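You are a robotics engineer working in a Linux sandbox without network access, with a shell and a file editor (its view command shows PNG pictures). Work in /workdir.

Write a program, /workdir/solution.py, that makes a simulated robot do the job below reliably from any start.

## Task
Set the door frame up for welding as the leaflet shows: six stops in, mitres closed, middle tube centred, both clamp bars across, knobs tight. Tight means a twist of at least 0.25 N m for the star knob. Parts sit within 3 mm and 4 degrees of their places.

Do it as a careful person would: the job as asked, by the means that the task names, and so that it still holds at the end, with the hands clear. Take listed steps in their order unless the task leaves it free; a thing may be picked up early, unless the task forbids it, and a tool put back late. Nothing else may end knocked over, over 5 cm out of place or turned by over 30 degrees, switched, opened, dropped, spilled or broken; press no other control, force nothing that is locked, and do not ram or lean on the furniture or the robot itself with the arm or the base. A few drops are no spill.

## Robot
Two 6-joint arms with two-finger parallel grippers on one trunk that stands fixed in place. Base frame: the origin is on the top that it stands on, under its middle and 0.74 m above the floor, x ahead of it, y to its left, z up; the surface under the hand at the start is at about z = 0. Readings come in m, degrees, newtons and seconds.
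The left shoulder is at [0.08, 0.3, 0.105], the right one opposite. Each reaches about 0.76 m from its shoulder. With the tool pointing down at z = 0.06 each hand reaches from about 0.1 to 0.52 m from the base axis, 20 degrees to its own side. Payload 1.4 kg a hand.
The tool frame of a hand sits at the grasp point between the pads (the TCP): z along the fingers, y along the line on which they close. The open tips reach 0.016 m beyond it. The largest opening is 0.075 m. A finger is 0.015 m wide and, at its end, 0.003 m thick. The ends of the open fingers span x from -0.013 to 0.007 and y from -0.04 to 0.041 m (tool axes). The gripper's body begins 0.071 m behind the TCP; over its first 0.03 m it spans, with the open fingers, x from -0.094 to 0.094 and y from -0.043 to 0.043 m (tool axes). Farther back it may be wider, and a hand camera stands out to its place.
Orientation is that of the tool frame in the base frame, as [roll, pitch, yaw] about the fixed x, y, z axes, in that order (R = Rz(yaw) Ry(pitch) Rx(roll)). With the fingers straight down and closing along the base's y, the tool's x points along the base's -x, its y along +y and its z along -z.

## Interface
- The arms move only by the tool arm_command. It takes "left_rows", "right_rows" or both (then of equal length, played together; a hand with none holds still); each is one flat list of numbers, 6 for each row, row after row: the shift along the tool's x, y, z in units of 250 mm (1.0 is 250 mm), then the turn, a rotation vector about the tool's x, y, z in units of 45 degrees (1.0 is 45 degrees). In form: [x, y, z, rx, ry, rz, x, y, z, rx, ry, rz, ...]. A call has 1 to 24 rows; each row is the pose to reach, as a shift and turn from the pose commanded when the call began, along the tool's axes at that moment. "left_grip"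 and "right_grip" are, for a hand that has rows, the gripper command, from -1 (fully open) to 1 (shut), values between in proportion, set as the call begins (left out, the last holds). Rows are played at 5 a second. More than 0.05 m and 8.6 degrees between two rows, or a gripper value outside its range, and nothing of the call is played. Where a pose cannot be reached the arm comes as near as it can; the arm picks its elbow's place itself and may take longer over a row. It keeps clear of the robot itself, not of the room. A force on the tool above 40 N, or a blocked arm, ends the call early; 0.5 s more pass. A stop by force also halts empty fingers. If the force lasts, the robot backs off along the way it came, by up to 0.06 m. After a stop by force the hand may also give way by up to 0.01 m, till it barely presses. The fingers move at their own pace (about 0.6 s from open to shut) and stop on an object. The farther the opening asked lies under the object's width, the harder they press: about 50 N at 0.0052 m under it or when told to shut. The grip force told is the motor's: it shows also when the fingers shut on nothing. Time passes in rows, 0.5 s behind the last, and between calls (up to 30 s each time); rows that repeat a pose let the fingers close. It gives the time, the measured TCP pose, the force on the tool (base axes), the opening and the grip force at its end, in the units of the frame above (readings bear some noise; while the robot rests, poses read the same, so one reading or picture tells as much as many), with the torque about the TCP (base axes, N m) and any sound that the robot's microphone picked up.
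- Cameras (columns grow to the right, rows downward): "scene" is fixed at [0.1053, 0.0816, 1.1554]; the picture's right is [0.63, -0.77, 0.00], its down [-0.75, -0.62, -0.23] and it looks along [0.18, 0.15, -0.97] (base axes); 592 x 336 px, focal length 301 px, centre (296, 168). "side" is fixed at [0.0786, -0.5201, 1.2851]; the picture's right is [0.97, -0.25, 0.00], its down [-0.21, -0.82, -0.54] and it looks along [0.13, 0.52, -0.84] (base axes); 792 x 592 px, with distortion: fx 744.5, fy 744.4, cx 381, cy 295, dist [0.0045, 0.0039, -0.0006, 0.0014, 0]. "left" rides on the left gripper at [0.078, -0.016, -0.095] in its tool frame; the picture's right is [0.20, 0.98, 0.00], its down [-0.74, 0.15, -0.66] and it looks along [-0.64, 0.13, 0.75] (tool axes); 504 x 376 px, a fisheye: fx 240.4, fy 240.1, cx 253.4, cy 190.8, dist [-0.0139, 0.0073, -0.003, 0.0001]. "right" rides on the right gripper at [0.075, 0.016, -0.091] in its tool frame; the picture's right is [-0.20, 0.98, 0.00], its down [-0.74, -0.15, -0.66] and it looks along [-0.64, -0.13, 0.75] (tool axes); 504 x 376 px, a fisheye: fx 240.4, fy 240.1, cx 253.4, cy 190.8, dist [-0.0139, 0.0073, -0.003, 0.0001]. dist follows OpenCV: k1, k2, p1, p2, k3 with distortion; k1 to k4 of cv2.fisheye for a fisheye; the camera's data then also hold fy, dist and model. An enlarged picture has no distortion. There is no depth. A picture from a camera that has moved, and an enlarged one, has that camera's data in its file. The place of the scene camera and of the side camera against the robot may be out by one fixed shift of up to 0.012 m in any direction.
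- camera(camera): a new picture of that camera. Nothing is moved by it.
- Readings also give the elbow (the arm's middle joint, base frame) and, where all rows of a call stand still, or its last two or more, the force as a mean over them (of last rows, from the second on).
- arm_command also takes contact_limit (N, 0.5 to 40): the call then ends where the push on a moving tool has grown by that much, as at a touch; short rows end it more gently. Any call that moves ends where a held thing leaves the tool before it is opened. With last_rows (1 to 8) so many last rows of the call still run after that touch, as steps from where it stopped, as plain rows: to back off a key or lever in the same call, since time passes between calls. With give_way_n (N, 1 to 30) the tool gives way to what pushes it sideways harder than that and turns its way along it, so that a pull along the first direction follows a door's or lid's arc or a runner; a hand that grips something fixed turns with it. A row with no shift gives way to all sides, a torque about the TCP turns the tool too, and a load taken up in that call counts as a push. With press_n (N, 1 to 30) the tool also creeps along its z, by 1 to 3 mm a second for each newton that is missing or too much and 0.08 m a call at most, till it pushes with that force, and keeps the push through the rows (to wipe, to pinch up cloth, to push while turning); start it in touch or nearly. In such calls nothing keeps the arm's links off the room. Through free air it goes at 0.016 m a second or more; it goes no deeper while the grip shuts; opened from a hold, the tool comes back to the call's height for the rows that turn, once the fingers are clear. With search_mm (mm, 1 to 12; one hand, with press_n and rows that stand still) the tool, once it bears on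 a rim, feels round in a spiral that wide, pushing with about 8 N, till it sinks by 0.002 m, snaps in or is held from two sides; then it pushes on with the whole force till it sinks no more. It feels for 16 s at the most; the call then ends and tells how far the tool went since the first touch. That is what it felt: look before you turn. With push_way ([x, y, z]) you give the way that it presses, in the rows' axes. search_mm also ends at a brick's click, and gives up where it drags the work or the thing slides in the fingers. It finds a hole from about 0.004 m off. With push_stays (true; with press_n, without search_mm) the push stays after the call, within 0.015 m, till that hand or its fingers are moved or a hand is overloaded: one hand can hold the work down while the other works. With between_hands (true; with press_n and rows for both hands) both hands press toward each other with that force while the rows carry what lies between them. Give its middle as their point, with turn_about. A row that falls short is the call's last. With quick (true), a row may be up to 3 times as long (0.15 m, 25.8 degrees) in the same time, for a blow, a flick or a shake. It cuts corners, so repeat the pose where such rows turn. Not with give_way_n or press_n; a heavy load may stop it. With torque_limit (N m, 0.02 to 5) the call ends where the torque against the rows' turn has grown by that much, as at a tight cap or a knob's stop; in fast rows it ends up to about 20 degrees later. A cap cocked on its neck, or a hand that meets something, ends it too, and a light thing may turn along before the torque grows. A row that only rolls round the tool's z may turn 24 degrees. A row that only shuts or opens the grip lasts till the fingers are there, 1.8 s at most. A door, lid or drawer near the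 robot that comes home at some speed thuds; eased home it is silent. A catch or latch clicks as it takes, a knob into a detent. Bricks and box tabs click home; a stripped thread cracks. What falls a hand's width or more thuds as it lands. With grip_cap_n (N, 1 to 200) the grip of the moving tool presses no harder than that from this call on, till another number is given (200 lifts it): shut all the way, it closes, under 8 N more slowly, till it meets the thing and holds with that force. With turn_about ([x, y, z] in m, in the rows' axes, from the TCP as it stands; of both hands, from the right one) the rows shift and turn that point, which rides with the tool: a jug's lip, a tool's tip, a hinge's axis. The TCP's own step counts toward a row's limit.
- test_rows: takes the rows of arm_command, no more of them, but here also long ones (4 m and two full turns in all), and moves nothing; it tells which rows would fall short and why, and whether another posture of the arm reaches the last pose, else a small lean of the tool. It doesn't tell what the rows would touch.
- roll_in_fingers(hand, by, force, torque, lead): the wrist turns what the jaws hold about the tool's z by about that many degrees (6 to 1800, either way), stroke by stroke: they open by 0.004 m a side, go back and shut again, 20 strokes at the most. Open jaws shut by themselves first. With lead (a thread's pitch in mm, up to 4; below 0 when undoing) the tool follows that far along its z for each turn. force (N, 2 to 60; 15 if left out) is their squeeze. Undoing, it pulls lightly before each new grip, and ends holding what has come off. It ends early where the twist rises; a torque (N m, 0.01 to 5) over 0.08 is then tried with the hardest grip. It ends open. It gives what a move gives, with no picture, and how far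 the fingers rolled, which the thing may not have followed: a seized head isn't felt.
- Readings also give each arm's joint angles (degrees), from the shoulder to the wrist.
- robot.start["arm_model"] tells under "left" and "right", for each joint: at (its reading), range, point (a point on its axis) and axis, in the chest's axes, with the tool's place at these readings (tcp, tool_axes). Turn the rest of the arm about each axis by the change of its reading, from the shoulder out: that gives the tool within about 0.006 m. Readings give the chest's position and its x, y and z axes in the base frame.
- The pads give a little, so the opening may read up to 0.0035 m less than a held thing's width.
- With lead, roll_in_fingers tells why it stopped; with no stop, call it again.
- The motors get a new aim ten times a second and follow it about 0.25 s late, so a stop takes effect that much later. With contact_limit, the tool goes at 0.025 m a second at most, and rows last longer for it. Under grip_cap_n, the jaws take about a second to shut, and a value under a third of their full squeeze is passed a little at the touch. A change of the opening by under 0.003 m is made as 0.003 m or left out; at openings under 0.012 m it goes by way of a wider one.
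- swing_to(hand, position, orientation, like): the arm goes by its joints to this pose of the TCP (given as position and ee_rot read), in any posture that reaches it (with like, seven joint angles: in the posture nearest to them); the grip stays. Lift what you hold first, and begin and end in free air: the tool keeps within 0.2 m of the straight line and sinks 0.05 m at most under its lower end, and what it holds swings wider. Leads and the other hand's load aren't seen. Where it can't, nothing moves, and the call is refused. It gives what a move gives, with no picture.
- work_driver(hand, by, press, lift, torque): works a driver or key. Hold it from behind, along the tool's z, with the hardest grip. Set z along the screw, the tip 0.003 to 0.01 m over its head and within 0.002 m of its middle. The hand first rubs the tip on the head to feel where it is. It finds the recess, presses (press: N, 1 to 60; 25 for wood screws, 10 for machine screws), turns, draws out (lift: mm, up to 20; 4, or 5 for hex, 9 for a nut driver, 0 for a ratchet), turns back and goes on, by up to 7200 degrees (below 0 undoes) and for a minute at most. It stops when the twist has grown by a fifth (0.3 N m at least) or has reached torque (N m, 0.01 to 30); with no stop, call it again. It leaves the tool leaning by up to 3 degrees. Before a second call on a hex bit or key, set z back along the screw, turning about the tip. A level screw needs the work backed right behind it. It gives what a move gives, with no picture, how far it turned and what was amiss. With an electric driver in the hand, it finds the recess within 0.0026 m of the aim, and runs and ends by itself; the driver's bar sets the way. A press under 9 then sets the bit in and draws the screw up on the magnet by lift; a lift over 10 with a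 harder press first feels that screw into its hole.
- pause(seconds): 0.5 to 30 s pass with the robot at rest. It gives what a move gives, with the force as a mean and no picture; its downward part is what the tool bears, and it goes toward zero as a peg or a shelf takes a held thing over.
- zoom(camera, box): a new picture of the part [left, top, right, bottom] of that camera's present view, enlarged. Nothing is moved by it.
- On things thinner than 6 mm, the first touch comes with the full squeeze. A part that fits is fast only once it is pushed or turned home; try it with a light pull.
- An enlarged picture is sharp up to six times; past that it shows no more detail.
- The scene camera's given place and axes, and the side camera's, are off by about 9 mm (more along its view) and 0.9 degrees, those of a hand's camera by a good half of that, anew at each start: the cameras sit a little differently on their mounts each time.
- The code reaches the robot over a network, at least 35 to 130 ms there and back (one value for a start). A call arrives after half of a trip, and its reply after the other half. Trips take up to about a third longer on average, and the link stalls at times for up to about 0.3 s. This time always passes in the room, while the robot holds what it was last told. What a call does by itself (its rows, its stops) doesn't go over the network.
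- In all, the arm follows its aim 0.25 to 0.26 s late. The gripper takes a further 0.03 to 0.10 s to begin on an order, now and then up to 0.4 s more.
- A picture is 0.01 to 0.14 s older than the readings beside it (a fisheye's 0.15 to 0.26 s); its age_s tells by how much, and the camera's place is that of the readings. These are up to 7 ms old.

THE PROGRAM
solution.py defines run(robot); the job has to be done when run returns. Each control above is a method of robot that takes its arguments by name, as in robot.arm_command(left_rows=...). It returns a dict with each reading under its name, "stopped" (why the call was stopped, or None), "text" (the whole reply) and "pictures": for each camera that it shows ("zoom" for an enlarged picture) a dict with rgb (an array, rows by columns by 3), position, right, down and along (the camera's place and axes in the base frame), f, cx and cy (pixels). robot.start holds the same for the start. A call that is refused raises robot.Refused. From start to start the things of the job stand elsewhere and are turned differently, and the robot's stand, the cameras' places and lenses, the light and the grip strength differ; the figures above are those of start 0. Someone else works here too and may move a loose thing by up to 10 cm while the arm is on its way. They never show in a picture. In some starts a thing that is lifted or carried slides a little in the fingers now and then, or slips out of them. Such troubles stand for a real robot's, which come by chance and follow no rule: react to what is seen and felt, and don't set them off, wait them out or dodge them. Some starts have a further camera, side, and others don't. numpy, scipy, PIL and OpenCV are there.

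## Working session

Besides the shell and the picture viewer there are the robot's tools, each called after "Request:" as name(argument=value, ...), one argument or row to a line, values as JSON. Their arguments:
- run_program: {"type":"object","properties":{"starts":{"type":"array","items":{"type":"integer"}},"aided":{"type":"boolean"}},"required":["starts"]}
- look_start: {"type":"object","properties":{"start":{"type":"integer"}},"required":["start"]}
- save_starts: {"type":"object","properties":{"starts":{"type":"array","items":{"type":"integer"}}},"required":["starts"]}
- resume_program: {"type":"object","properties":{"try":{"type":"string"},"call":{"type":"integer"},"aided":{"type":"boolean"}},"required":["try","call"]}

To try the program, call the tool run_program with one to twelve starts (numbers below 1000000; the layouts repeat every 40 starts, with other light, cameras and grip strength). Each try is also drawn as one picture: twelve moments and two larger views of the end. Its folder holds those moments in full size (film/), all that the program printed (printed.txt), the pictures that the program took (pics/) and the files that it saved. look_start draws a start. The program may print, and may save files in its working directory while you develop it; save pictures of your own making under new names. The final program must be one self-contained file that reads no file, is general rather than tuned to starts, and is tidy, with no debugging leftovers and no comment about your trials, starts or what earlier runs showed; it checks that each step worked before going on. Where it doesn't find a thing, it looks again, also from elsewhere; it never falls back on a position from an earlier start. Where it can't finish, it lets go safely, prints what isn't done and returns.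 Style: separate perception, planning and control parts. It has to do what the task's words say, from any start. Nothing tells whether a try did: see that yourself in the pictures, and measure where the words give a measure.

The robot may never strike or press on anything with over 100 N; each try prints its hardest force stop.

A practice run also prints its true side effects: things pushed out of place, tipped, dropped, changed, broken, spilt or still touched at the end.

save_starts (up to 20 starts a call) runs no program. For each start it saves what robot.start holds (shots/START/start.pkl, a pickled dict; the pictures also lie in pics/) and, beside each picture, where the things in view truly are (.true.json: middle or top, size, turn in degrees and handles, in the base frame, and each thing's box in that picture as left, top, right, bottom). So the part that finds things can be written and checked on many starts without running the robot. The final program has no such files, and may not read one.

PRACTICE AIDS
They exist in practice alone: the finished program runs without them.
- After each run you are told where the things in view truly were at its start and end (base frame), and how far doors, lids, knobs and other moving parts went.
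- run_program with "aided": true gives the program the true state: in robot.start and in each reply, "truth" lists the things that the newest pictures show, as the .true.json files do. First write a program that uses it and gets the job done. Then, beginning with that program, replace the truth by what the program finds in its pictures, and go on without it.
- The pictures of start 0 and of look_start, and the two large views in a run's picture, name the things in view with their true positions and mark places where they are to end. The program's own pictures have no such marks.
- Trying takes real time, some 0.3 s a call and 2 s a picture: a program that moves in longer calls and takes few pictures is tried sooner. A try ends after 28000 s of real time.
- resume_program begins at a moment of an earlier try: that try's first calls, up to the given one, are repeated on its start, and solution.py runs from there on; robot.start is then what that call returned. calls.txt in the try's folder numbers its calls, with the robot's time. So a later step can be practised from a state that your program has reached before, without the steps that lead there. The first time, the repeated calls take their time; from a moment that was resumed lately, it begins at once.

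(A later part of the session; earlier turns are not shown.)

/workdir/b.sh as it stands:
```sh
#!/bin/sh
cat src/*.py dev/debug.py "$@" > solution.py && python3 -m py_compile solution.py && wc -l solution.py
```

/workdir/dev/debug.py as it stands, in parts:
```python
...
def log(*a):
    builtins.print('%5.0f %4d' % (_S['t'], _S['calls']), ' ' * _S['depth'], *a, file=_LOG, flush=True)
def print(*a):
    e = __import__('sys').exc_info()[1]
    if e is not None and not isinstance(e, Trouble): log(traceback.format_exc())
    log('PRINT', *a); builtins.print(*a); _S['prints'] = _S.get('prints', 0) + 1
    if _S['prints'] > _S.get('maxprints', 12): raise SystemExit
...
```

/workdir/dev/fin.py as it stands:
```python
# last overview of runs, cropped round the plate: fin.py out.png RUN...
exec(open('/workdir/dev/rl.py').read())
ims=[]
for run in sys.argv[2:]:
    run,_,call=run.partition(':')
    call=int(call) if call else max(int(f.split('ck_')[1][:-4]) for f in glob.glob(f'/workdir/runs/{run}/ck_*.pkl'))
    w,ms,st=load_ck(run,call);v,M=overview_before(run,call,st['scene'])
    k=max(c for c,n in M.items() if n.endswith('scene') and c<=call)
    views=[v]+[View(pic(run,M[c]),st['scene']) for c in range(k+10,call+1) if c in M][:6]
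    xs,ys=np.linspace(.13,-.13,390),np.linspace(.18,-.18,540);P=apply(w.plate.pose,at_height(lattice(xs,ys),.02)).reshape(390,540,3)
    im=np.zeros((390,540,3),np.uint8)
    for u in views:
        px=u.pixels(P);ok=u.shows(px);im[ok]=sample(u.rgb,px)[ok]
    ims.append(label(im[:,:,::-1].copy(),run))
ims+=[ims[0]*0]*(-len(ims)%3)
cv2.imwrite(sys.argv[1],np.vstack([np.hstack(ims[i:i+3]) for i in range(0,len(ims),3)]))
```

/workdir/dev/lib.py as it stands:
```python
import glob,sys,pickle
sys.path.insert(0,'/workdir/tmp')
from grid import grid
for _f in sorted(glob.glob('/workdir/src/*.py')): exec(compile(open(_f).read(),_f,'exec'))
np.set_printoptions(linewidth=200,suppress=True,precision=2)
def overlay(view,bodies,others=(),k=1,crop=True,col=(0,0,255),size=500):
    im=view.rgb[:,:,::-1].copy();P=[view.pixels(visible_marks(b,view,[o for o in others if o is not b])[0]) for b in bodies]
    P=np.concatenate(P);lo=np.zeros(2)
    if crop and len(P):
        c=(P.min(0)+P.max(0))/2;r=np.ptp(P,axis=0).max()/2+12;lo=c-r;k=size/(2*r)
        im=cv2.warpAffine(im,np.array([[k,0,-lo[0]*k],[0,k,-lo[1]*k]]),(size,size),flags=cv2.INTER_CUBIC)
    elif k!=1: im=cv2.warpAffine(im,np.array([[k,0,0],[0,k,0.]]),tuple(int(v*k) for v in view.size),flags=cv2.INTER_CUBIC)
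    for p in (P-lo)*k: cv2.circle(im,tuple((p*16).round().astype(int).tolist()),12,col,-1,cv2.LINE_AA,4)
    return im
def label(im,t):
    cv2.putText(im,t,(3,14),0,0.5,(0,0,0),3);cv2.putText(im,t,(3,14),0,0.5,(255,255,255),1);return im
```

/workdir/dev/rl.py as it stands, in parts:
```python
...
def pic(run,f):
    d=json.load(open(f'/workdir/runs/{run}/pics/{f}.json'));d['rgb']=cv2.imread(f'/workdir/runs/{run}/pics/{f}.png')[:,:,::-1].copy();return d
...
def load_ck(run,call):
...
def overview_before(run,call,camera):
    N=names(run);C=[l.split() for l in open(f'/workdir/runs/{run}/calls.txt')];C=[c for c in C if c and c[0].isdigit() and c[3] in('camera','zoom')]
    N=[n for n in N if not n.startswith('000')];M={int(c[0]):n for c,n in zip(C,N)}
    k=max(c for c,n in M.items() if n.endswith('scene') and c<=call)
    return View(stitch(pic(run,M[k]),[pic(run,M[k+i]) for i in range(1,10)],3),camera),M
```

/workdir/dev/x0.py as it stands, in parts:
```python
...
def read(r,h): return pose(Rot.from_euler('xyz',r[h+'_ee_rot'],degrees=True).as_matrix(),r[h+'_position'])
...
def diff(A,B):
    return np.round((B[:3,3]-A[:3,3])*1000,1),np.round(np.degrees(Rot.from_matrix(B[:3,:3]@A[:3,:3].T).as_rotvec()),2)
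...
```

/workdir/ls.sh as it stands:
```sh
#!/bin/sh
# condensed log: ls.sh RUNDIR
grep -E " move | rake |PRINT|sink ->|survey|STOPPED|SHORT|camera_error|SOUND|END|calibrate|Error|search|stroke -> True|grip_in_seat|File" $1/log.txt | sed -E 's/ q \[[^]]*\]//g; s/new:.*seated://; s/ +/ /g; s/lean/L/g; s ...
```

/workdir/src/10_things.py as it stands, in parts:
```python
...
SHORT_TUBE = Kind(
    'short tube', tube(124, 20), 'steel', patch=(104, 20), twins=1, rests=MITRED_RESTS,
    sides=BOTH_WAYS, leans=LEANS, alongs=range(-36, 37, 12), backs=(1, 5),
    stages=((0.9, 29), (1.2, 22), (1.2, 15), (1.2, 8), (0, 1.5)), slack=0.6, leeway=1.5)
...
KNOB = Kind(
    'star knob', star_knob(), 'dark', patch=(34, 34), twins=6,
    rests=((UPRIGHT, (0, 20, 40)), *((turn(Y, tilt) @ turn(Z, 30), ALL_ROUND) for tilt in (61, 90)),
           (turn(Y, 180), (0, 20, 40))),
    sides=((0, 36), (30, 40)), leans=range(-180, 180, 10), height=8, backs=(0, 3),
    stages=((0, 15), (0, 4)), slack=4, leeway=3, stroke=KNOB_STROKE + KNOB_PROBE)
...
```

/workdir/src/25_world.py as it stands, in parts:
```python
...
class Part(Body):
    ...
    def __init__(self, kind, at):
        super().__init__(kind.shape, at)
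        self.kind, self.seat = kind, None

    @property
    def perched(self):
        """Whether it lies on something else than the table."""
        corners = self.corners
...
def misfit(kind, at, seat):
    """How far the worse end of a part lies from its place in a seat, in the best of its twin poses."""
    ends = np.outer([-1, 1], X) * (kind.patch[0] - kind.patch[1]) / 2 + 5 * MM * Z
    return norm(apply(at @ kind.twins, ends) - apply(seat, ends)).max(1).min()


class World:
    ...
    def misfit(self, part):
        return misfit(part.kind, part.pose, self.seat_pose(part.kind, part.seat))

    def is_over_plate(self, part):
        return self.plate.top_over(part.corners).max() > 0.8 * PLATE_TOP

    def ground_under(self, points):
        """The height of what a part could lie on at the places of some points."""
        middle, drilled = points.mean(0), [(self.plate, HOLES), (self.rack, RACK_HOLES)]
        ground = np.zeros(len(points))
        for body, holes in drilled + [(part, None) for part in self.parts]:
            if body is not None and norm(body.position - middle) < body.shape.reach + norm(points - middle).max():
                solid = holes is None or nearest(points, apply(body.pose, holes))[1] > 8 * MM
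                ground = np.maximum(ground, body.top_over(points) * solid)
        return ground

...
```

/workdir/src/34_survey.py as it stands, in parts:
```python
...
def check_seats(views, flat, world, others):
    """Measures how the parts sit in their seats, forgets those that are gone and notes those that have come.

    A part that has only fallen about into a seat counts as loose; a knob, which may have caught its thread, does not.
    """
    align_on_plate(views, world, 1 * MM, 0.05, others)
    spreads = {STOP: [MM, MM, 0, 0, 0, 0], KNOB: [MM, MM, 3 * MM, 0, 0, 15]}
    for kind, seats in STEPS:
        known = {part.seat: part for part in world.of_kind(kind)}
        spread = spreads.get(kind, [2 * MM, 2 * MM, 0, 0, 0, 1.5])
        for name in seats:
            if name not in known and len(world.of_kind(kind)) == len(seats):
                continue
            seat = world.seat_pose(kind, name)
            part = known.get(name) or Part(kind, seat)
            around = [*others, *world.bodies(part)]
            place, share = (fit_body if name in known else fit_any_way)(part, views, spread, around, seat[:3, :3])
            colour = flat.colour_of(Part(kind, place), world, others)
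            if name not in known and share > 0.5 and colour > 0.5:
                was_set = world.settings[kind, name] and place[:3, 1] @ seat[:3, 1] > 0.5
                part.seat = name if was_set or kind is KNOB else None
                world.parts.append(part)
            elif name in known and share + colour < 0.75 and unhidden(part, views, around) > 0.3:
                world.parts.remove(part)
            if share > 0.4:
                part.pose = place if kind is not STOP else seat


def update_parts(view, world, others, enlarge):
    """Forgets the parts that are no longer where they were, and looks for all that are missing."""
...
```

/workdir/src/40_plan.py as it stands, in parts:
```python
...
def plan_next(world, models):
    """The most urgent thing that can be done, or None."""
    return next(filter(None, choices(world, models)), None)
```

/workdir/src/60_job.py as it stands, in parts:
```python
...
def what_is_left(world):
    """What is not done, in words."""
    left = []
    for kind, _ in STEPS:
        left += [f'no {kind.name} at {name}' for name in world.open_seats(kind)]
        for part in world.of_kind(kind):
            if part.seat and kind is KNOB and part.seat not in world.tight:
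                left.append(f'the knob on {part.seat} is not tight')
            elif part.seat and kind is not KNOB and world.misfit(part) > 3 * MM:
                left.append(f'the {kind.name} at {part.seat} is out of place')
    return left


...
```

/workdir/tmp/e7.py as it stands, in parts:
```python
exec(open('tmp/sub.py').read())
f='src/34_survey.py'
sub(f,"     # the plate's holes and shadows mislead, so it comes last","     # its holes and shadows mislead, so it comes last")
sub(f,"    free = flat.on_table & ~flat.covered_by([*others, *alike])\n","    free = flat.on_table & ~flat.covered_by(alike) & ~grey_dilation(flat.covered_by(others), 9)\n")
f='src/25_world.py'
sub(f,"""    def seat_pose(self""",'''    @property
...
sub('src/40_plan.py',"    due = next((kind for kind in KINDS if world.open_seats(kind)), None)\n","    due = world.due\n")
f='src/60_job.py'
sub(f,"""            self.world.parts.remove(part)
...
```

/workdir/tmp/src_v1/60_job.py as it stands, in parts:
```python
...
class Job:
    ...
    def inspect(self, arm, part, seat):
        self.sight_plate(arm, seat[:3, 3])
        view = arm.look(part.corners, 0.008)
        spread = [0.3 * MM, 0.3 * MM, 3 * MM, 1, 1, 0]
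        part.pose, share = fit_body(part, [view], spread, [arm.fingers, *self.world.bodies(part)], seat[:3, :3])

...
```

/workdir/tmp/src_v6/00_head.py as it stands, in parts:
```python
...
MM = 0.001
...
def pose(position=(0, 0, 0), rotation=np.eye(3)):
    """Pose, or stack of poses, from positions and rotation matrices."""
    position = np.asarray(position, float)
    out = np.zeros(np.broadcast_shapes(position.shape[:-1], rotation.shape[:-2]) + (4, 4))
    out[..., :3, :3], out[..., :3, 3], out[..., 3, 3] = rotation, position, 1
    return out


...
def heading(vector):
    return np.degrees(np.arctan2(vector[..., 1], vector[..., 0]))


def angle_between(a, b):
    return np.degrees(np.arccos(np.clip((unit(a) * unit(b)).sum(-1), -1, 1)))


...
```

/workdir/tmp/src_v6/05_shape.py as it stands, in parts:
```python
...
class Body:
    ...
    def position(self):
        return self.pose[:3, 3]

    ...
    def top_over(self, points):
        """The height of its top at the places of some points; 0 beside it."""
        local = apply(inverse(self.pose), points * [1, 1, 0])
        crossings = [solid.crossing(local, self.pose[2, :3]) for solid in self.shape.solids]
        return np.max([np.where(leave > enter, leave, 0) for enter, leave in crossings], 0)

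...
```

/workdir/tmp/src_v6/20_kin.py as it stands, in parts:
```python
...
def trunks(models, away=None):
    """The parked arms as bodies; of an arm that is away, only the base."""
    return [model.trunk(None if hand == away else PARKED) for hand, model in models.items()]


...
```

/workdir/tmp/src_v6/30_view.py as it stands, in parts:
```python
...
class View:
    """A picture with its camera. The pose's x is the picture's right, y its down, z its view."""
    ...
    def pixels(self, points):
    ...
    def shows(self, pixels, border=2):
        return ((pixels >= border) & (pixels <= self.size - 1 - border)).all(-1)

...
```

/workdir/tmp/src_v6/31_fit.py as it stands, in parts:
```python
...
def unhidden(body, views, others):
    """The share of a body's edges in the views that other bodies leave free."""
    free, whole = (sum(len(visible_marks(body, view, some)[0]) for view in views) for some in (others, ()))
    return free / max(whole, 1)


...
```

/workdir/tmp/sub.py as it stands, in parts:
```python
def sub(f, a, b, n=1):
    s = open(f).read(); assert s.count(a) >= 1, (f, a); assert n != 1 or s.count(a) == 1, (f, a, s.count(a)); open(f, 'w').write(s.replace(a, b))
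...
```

View /workdir/tmp/t.png

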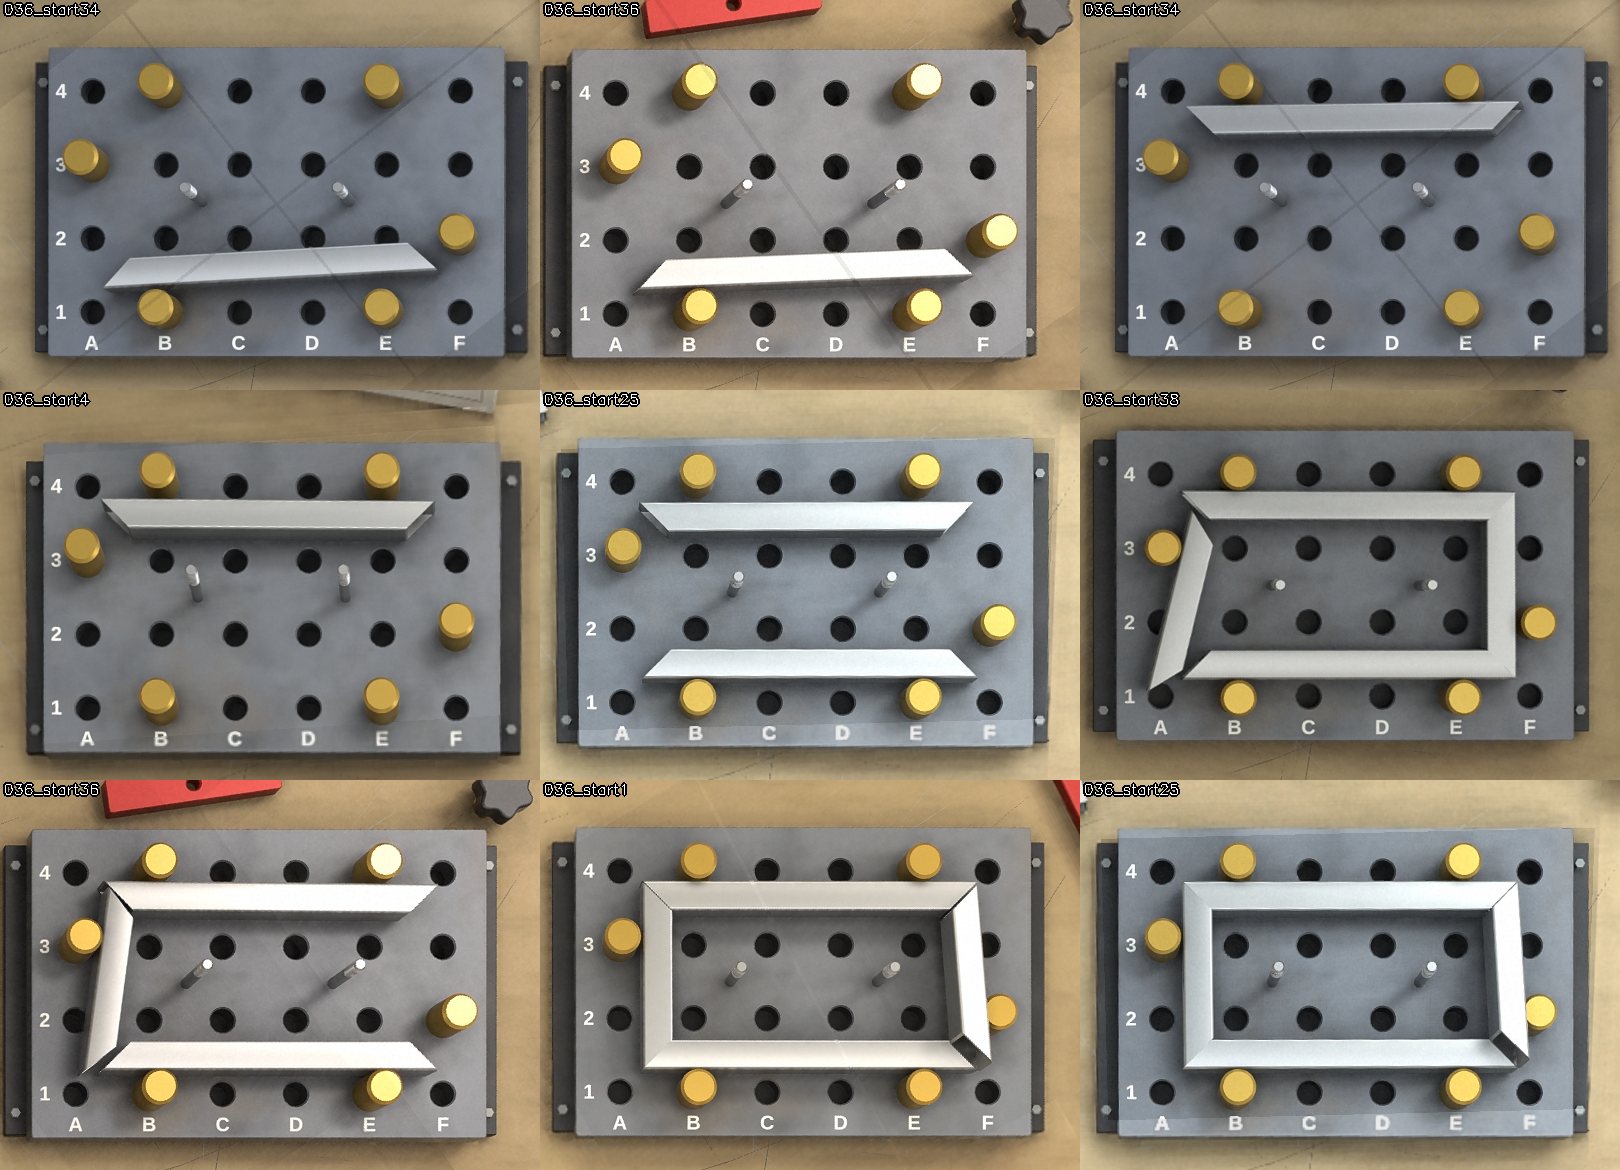

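```bash
cd /workdir; cat > tmp/bars.py <<'E'
import glob,re,collections,numpy as np
first=[];last=[];chg=[]
for f in sorted(glob.glob('/workdir/runs/04[0-3]_start*/log.txt')+glob.glob('/workdir/runs/03[5-9]_start*/log.txt')):
    H=collections.defaultdict(list)
    for l in open(f):
        if 'survey ->' in l:
            for m in re.findall(r'cla\(([-\d.]+) ([-\d.]+) ([-\d.]+)\|([\d.]+)\)',l):
                H[float(m[1])>0].append(float(m[2]))
    for k,v in H.items():
        first.append((abs(v[0]),f.split('/')[-2]));last.append((abs(v[-1]),f.split('/')[-2]));d=np.abs(np.diff(v));chg.append((d.max() if len(d) else 0,f.split('/')[-2],v))
for n,v in (('first',first),('last',last),('chg',chg)):
    v.sort(reverse=True);print(n,len(v),np.percentile([x[0] for x in v],[50,90,99]),v[:7])
E
python3 tmp/bars.py; grep -n "def top_over" -A14 src/05_shape.py; sed -n 1,60p src/05_shape.py | head -5
```

```text
first 116 [0.2  0.55 0.8 ] [(1.0, '043_start78'), (0.8, '040_start87'), (0.8, '040_start55'), (0.7, '040_start56'), (0.7, '039_start79'), (0.6, '043_start85'), (0.6, '042_start65')]
last 116 [0.2  0.65 1.17] [(1.4, '040_start51'), (1.2, '040_start51'), (1.0, '043_start78'), (1.0, '039_start114'), (0.8, '040_start87'), (0.8, '040_start55'), (0.8, '039_start79')]
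chg 116 [0.    0.1   1.065] [(np.float64(1.2000000000000002), '040_start51', [0.1, 0.1, 0.1, -1.1, -1.2, -1.2]), (np.float64(1.2), '040_start51', [-0.2, -1.4, -1.4, -1.4]), (np.float64(0.30000000000000004), '039_start114', [-0.4, -0.7, -1.0]), (np.float64(0.2), '036_start25', [-0.2, -0.0, -0.1, -0.1, -0.1]), (np.float64(0.10000000000000009), '039_start79', [-0.7, -0.8, -0.8, -0.8, -0.7, -0.8, -0.8]), (np.float64(0.10000000000000003), '042_start69', [0.3, 0.3, 0.3, 0.3, 0.3, 0.4]), (np.float64(0.10000000000000003), '042_start66', [-0.3, -0.3, -0.3, -0.3, -0.4, -0.4, -0.4])]
111:    def top_over(self, points):
112-        """The height of its top at the places of some points; 0 beside it."""
113-        local = apply(inverse(self.pose), points * [1, 1, 0])
114-        crossings = [solid.crossing(local, self.pose[2, :3]) for solid in self.shape.solids]
115-        return np.max([np.where(leave > enter, leave, 0) for enter, leave in crossings], 0)
116-
117-    def distance(self, points, limit):
118-        """How far points lie outside, up to a limit."""
119-        local = apply(inverse(self.pose), points)
120-        out = np.full(len(points), limit)
121-        for solid in self.shape.solids:
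122-            near = ((local > solid.low - limit) & (local < solid.high + limit)).all(1)
123-            out[near] = np.minimum(out[near], solid.distance(local[near]))
124-        return out
125-
def oblong(x_from, x_to, y_from, y_to):
    return np.array([[x_from, y_from], [x_to, y_from], [x_to, y_to], [x_from, y_to]], float)


class Solid:
```

```bash
cd /workdir; cp -r src tmp/src_v7; cat > tmp/ed.py <<'E'
exec(open('/workdir/tmp/sub.py').read())
import inspect
print(inspect.getsource(sub) if 0 else open('/workdir/tmp/sub.py').read())
E
python3 tmp/ed.py; cat dev/tsurvey.py | head -60
```

```text
def sub(f, a, b, n=1):
    s = open(f).read(); assert s.count(a) >= 1, (f, a); assert n != 1 or s.count(a) == 1, (f, a, s.count(a)); open(f, 'w').write(s.replace(a, b))
def between(f, a, b, new):
    s = open(f).read(); i = s.index(a); j = s.index(b, i); open(f, 'w').write(s[:i] + new + s[j:])

exec(open('/workdir/dev/lib.py').read())
import time
NAMES={'round stop':STOP,'long frame tube':LONG_TUBE,'short frame tube':SHORT_TUBE,'middle tube':MIDDLE_TUBE,'clamp bar':BAR,'star knob':KNOB}
ims=[]
for f in sorted(glob.glob('/workdir/runs/01[23]_*/d.pkl')):
    D=pickle.load(open(f,'rb'));v=View(stitch(*D['scene'],3));t0=time.time()
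    w=World(find_drilled(v,PLATE,HOLES,PLATE_TOP).pose)
    fix,s=align_on_plate([v],w,.01,.6,search=True)
    w.rack=find_drilled(v,RACK,RACK_HOLES,RACK_TOP,[w.plate])
    flat=TableMap(v,w.table);w.table=find_table(flat,w.plate);flat=TableMap(v,w.table);w.leaflet=find_leaflet(flat,w)
    arms=[ArmModel(h,None).trunk(np.array([-135,20,75,75,90,0.])) for h in HANDS];t1=time.time()
    for kind,seats in STEPS: w.parts+=find_parts(flat,w,kind,len(seats),arms)
    T=[t for t in D['truth2'] if t['name'] in NAMES];A=[];B=[]
    for t in T:
        c=[p for p in w.parts if p.kind is NAMES[t['name']] and norm(p.position[:2]-t['centre'][:2])<.04]
        if not c: print('missing',t);continue
        p=min(c,key=lambda p:norm(p.position[:2]-t['centre'][:2]));A.append(p.position);B.append(t['centre'])
        if abs(p.position[2]-t['centre'][2])>.003: print('wrong rest',t)
    A=np.array(A)[:,:2]@[1,1j];B=np.array(B)[:,:2]@[1,1j];r=((B-B.mean())*(A-A.mean()).conj()).sum();r/=abs(r);e=abs((A-A.mean())*r+B.mean()-B)*1e3
    print(f[-13:-6],len(w.parts),'share %.2f'%s,'rack',w.rack and (inverse(w.plate.pose)@w.rack.pose)[:2,3]*1e3,'err',np.median(e).round(1),e.max().round(1),'t %.1f %.1f'%(t1-t0,time.time()-t1))
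    im=overlay(v,[b for b in w.bodies() if b is not POLE],crop=False);cv2.polylines(im,[v.pixels(at_height(w.table,0)).astype(np.int32)],True,(255,0,0),2);ims.append(im)
grid(ims,2,'/workdir/tmp/a.png',.5)
```

```bash
cd /workdir; cat > tmp/ed.py <<'E'
exec(open('/workdir/tmp/sub.py').read())
sub('src/25_world.py','''        self.kind, self.seat = kind, None

    @property
    def perched''','''        self.kind, self.seat = kind, None
        self.askew = False      # whether it lies so far out of its seat that its edges do not show there

    @property
    def perched''')
sub('src/25_world.py','''    def ground_under(self, points):''','''    def is_covered(self, part):
        """Whether a seated part lies on it."""
        higher = [other for other in self.parts if other.seat and other.bottom > part.position[2]]
        return any(part.top_over(other.corners).any() for other in higher)

    def ground_under(self, points):''')
sub('src/34_survey.py','''            elif name in known and share + colour < 0.75 and unhidden(part, views, around) > 0.3:
                world.parts.remove(part)
''','''            elif name in known and unhidden(part, views, around) > 0.3:
                part.askew = kind.long and share <= 0.4
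                if share + colour < 0.75 or (part.askew and not world.is_covered(part)):
                    world.parts.remove(part)
''')
sub('src/34_survey.py','''    """Measures how the parts sit in their seats, forgets those that are gone and notes those that have come.

    A part that has only fallen about into a seat counts as loose; a knob, which may have caught its thread, does not.
''','''    """Measures how the parts sit in their seats, forgets those that are gone or askew and notes those that have come.

    A part that has only fallen about into a seat counts as loose; a knob, which may have caught its thread, does not.
''')
sub('src/60_job.py','''            elif part.seat and kind is not KNOB and world.misfit(part) > 3 * MM:''','''            elif part.seat and kind is not KNOB and (part.askew or world.misfit(part) > 3 * MM):''')
E
python3 tmp/ed.py; awk 'length>120' src/*.py; ./b.sh; cat dev/tplan.py | head -30; cat r.sh
cat > tmp/ts.py <<'E'
exec(open('/workdir/dev/rl.py').read())
np.set_printoptions(linewidth=200,suppress=True,precision=1)
for a in sys.argv[1:]:
    run,call=a.split(':');call=int(call)
    w,ms,st=load_ck(run,call);v,M=overview_before(run,call,st['scene'])
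    k=max(c for c,n in M.items() if n.endswith('scene') and c<=call)
    views=[View(pic(run,M[c]),st['scene']) for c in range(k+10,call+1) if c in M]
    first=[True]
    def enlarge(P):
        ok=[u for u in views if u.shows(u.pixels(P)).any()]
        return [View(u.picture|dict(rgb=u.rgb),st['scene']) for u in ok] or [v]
    t0=time.process_time()
    update_parts(v,w,trunks(ms),enlarge)
    print(a,'cpu %.1f'%(time.process_time()-t0),len(w.parts),[(p.kind.name,p.seat,p.askew,(p.position*1e3).round().tolist(),round(heading(p.pose[:3,0])),round(angle_between(p.pose[:3,2],Z))) for p in w.parts if w.is_over_plate(p) and (not p.seat or p.askew)],'covered',[p.kind.name[0] for p in w.parts if w.is_covered(p)])
    act=plan_next(w,ms)
    print('    ',act if not isinstance(act,list) else [(h.hand,h.site.kind.name,h.site.seat,(h.at[:3,3]*1e3).round()) for h in act],what_is_left(w))
E
python3 tmp/ts.py 043_start86:965 043_start86:1073 043_start86:1262 043_start86:1472 036_start1:1124 037_start1:1136 043_start154:1690
```

```text
2507 solution.py
exec(open('/workdir/dev/lib.py').read())
import time,json
NAMES={'round stop':STOP,'long frame tube':LONG_TUBE,'short frame tube':SHORT_TUBE,'middle tube':MIDDLE_TUBE,'clamp bar':BAR,'star knob':KNOB}
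def truth_pose(t):
    k=NAMES[t['name']];yaw=t['yaw']+{LONG_TUBE:180,SHORT_TUBE:180,BAR:90}.get(k,0)
    return pose(t['centre'])@turn(Z,yaw)@turn(Y,t['tilt'] if t['tilt']>45 else 0)
def oracle(ms,h,path):
    q=np.array(path);q=np.concatenate([np.linspace(a,b,4)[1:] for a,b in zip(q,q[1:])]+[q[:1]]);m=ms[h];skin=hand_shape(h,40).skin[::3]
    def c(bodies): return min(clearance(apply(m.tool(q),skin),bodies,.03).min(),clearance(m.links(q),bodies,.08).min()-LINK_RADIUS)
    return c(trunks(ms,h))>.016 and c([POLE])>.003
def layout(n):
    T={}
    for f in glob.glob(f'/workdir/shots/{n}/pics/*.true.json'):
        for t in json.load(open(f))['things']: T[t['name'],tuple(t['centre'])]=t
    S=pickle.load(open(f'/workdir/shots/{n}/start.pkl','rb'))
    PX,P=json.load(open('/workdir/tmp/plates.json'))[str(n)]
    w=World(pose([PX,P,PLATE_TOP]));w.rack=Body(RACK,pose([PX-.0555,P-.2895,RACK_TOP]))
    w.table=oblong(PX-.4,PX+.45,P-.65,P+.65);w.wall=Body(Shape(block(800,820,-1000,1000,0,120)),pose([PX-.35,0,0]))
    for t in T.values():
        if t['name'] in NAMES: w.parts.append(Part(NAMES[t['name']],truth_pose(t)))
        elif 'leaflet' in t['name']: w.leaflet=Body(LEAFLET,pose([*t['centre'][:2],0])@turn(Z,t['yaw']+90)@pose([-.0965,0,0]))
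    ms={}
    for h in HANDS:
        M=inverse(pose(S[h+'_position'],Rotation.from_euler('xyz',S[h+'_ee_rot'],degrees=True).as_matrix()))@View(S['pictures'][h]).given
        ms[h]=ArmModel(h,M,functools.partial(oracle,ms,h))
    return w,ms
def simulate(w,ms,verbose=False):
    out=[];Q={h:PARKED.copy() for h in HANDS};worst=0
    for _ in range(45):
        t0=time.time();m=plan_next(w,ms);worst=max(worst,time.time()-t0)
#!/bin/sh
# r.sh RUNDIR CALL [script with def _body(job, extra)]
python3 - "$@" > tmp/resume.py <<'PY'
import sys,base64
print('_BLOB = %r' % base64.b64encode(open('%s/ck_%s.pkl' % (sys.argv[1], sys.argv[2]), 'rb').read()))
print(open(sys.argv[3]).read() if len(sys.argv) > 3 else 'def _body(job, extra): job.work()')
print('def _resume(robot): _body(*_restore(robot, _BLOB, %s))' % sys.argv[2])
PY
./b.sh tmp/resume.py
043_start86:965 cpu 6.4 15 [('clamp bar', None, False, [350.0, -208.0, 50.0], 161, 0)] covered []
     [('right', 'clamp bar', None, array([ 350., -208.,   50.])), ('right', 'clamp bar', 'the left stud', array([ 349., -208.,   50.]))] ['no clamp bar at the left stud', 'no clamp bar at the right stud', 'no star knob at the left stud', 'no star knob at the right stud']
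043_start86:1073 cpu 6.4 15 [('clamp bar', None, False, [350.0, -208.0, 50.0], 161, 0)] covered ['l', 'l']
     [('right', 'clamp bar', None, array([ 350., -208.,   50.])), ('right', 'clamp bar', 'the left stud', array([ 349., -208.,   50.]))] ['no clamp bar at the left stud', 'no star knob at the left stud', 'no star knob at the right stud']
043_start86:1262 cpu 2.4 15 [('clamp bar', 'the left stud', np.True_, [349.0, -208.0, 50.0], 0, 0)] covered ['l', 'l', 'c']
     [('right', 'star knob', None, array([ 539., -705.,   14.])), ('right', 'star knob', None, array([ 500., -260.,   14.]))] ['the clamp bar at the left stud is out of place', 'no star knob at the right stud']
043_start86:1472 cpu 2.3 15 [('clamp bar', 'the left stud', np.True_, [349.0, -208.0, 50.0], 0, 0)] covered ['l', 'l', 'c', 'c']
     None ['the clamp bar at the left stud is out of place']
036_start1:1124 cpu 1.8 15 [] covered []
     [('left', 'middle tube', None, array([240., 484.,  10.])), ('left', 'middle tube', 'the middle', array([354.,  52.,  34.]))] ['no middle tube at the middle', 'no clamp bar at the left stud', 'no clamp bar at the right stud', 'no star knob at the left stud', 'no star knob at the right stud']Traceback (most recent call last):
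  File "/workdir/tmp/ts.py", line 5, in <module>
    w,ms,st=load_ck(run,call);v,M=overview_before(run,call,st['scene'])
                                  ~~~~~~~~~~~~~~~^^^^^^^^^^^^^^^^^^^^^^
  File "<string>", line 23, in overview_before
KeyError: 66
```

```bash
cd /workdir; cat > tmp/ts2.py <<'E'
src=open('/workdir/tmp/ts.py').read()
a,b=src.split('for a in sys.argv')
exec(a)
_f=fit_body
def fit_body(body,views,spread,*a,**k):
    p,s=_f(body,views,spread,*a,**k)
    if getattr(body,'kind',None) in (SHORT_TUBE,): print(body.kind.name,body.seat,(body.position*1e3).round(),'->',(p[:3,3]*1e3).round(1),'%.1f'%heading(p[:3,0]),'%.2f'%s,len(views))
    return p,s
exec('for a in sys.argv'+b)
E
python3 tmp/ts2.py 036_start1:1124; python3 tmp/ts.py 043_start154:1690 042_start68:1056; ./ls.sh runs/036_start1 200 | sed -n '/ 10[0-9][0-9] /,$p' | head -30
```

```text
short tube column A [356. 154.  34.] -> [355.7 153.6  34. ] -0.9 0.81 2
short tube column F [351. -50.  34.] -> [350.5 -49.7  34. ] 178.4 0.53 2
036_start1:1124 cpu 2.8 15 [] covered []
     [('left', 'middle tube', None, array([240., 484.,  10.])), ('left', 'middle tube', 'the middle', array([354.,  52.,  34.]))] ['no middle tube at the middle', 'no clamp bar at the left stud', 'no clamp bar at the right stud', 'no star knob at the left stud', 'no star knob at the right stud']
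043_start154:1690 cpu 1.7 15 [] covered ['l', 'l', 'c', 'c']
     [('right', 'star knob', None, array([256., -46.,  70.])), ('right', 'star knob', 'the left stud', array([256., -47.,  71.]))] ['the knob on the left stud is not tight']
042_start68:1056 cpu 1.9 15 [] covered ['l', 'c', 'l']
     [('right', 'star knob', None, array([ 637., -644.,   14.])), ('right', 'star knob', None, array([ 500., -260.,   14.]))] ['no star knob at the right stud']
 1036 856 sink -> True
 1053 876 survey -> n=15 lon(-52.2 -0.7 0.1|1.1) lon(53.2 0.2 -0.4|0.9)
 1053 876 move left short tube  [340. 324. 10.] L 10 ==> left short tube column A at [356. 154. 34.] L 10
 1078 886 PRINT DROP short tube [355. 156. 77.]
 1082 890 PRINT Looking again: the held thing left the tool.
 1094 906 survey -> n=15 lon(-52.4 -1.1 0.2|1.4) lon(53.1 -0.4 -0.5|1.1) sho(-1.8 104.5 -3.2|5.4)
 1094 906 move right long tube  [301. 52. 34.] L 10 ==> right long tube row 1 at [301. 53. 34.] L 10
 1094 906 grip_in_seat 
 1167 968 survey -> n=15 lon(-52.9 -0.6 -0.1|0.6) lon(53.1 -0.4 -0.5|1.1) sho(-1.9 104.5 -3.2|5.4)
 1167 968 move left short tube  [354. 157. 34.] L 0 ==> left short tube column A at [356. 154. 34.] L 0
 1167 968 grip_in_seat 
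 1233 1025 survey -> n=15 lon(-52.9 -1.3 -0.1|1.3) lon(53.1 -0.3 -0.5|1.1) sho(0.4 101.3 0.6|0.9)
 1233 1025 move right long tube  [301. 52. 34.] L 10 ==> right long tube row 1 at [301. 53. 34.] L 10
 1233 1025 grip_in_seat 
 1304 1085 survey -> n=15 lon(-52.6 -0.6 -0.1|0.8) lon(53.1 -0.3 -0.5|1.1) sho(0.6 101.4 0.5|0.9)
 1304 1087 planned, search refused/ok [0, 2] cpu 0
 1304 1087 move right short tube  [163. 220. 10.] L 20 ==> right short tube column F at [352. -49. 34.] L 20
 1335 1103 PRINT DROP short tube [349. -51. 77.]
 1340 1107 PRINT Looking again: the held thing left the tool.
 1352 1124 survey -> n=15 lon(-52.7 -0.0 -0.2|0.5) lon(53.5 -0.4 -0.1|0.8) sho(0.2 101.2 0.2|0.7) sho(-1.2 -102.2 -0.5|1.4)
 1352 1124 move left middle tube  [240. 485. 10.] L 0 ==> left middle tube the middle at [354. 52. 34.] L 0
 1374 1134 PRINT DROP middle tube [373. 91. 105.]
 1379 1138 PRINT Looking again: the held thing left the tool.
 1391 1159 survey -> n=15 lon(-52.7 0.0 -0.2|0.5) lon(53.6 -0.2 -0.1|0.9) sho(0.0 101.2 0.2|0.6) sho(-1.2 -102.1 -0.5|1.4)
 1391 1159 move right middle tube  [362. 58. 34.] L 10 ==> right middle tube the middle at [354. 52. 34.] L 10
 1407 1165 PRINT Looking again: a middle tube lies otherwise than it seemed.
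 1421 1182 survey -> n=15 lon(-52.7 0.0 -0.2|0.5) lon(53.6 -0.1 -0.2|0.9) sho(-0.0 101.2 0.2|0.6) sho(-1.2 -102.2 -0.5|1.4)
 1421 1182 move left middle tube  [364. 58. 29.] L 4 gap 11 ==> left middle tube the middle at [354. 52. 34.] L 0
 1475 1221 sink -> True
 1490 1239 survey -> n=15 lon(-52.8 -0.1 -0.2|0.4) lon(53.6 -0.3 -0.1|0.9) sho(-0.0 101.2 0.2|0.7) sho(-1.1 -102.2 -0.5|1.4) mid(0.5 -0.1 -0.1|0.6)
```

```bash
cd /workdir; ./r.sh runs/043_start86 965; python3 dev/fin.py tmp/fin43.png 043_start75 043_start76 043_start78 043_start80 043_start81 043_start82 043_start83 043_start84 043_start85 043_start88 043_start154
```

```text
2510 solution.py
```

Request:
resume_program(
  try="runs/043_start86",
  call=965,
)

```text
start 86: the program ran to its end; ended at 2179 s after 537 calls; force stops 0; side effects: none; picture: runs/044_start86/film.png
truly, at the start (base frame, m): round stop middle [0.157, -0.466, 0.021], turned -7.0 degrees; round stop middle [0.47, -0.377, 0.021], turned 72.0 degrees; round stop middle [0.223, -0.438, 0.021], turned 83.0 degrees; round stop middle [0.179, -0.198, 0.021], turned -134.0 degrees; round stop middle [0.205, -0.321, 0.021], turned -50.0 degrees; round stop middle [0.373, -0.548, 0.021], turned -31.0 degrees; long frame tube middle [0.549, 0.126, 0.01], turned -5.0 degrees; long frame tube middle [0.399, 0.05, 0.01], turned -92.0 degrees; short frame tube middle [0.338, 0.01, 0.01], turned -87.0 degrees; short frame tube middle [0.169, 0.019, 0.01], turned 96.0 degrees; middle tube middle [0.286, 0.132, 0.01], turned 61.0 degrees; clamp bar middle [0.43, -0.494, 0.006], turned -88.0 degrees; clamp bar middle [0.587, -0.5, 0.006], turned 162.0 degrees; star knob middle [0.349, -0.666, 0.015], turned -21.0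 degrees; star knob middle [0.538, -0.698, 0.015], turned 89.0 degrees
truly, at the end (base frame, m): round stop middle [0.425, -0.325, 0.03], turned 146.0 degrees; round stop middle [0.325, -0.375, 0.03], turned -49.0 degrees; round stop middle [0.275, -0.325, 0.03], turned 38.0 degrees; round stop middle [0.275, -0.175, 0.03], turned -134.0 degrees; round stop middle [0.425, -0.175, 0.03], turned -49.0 degrees; round stop middle [0.375, -0.125, 0.03], turned -77.0 degrees; long frame tube middle [0.297, -0.25, 0.034], turned -90.0 degrees; long frame tube middle [0.403, -0.251, 0.034], turned 90.0 degrees; short frame tube middle [0.35, -0.149, 0.034], turned 0.0 degrees; short frame tube middle [0.35, -0.352, 0.034], turned 0.0 degrees; middle tube middle [0.35, -0.249, 0.034], turned -1.0 degrees; clamp bar middle [0.349, -0.2, 0.05], turned -90.0 degrees; clamp bar middle [0.351, -0.3, 0.05], turned 90.0 degrees; star knob middle [0.35, -0.2, 0.07], turned -17.0 degrees; star knob middle [0.35, -0.3, 0.07], turned -58.0 degrees
```

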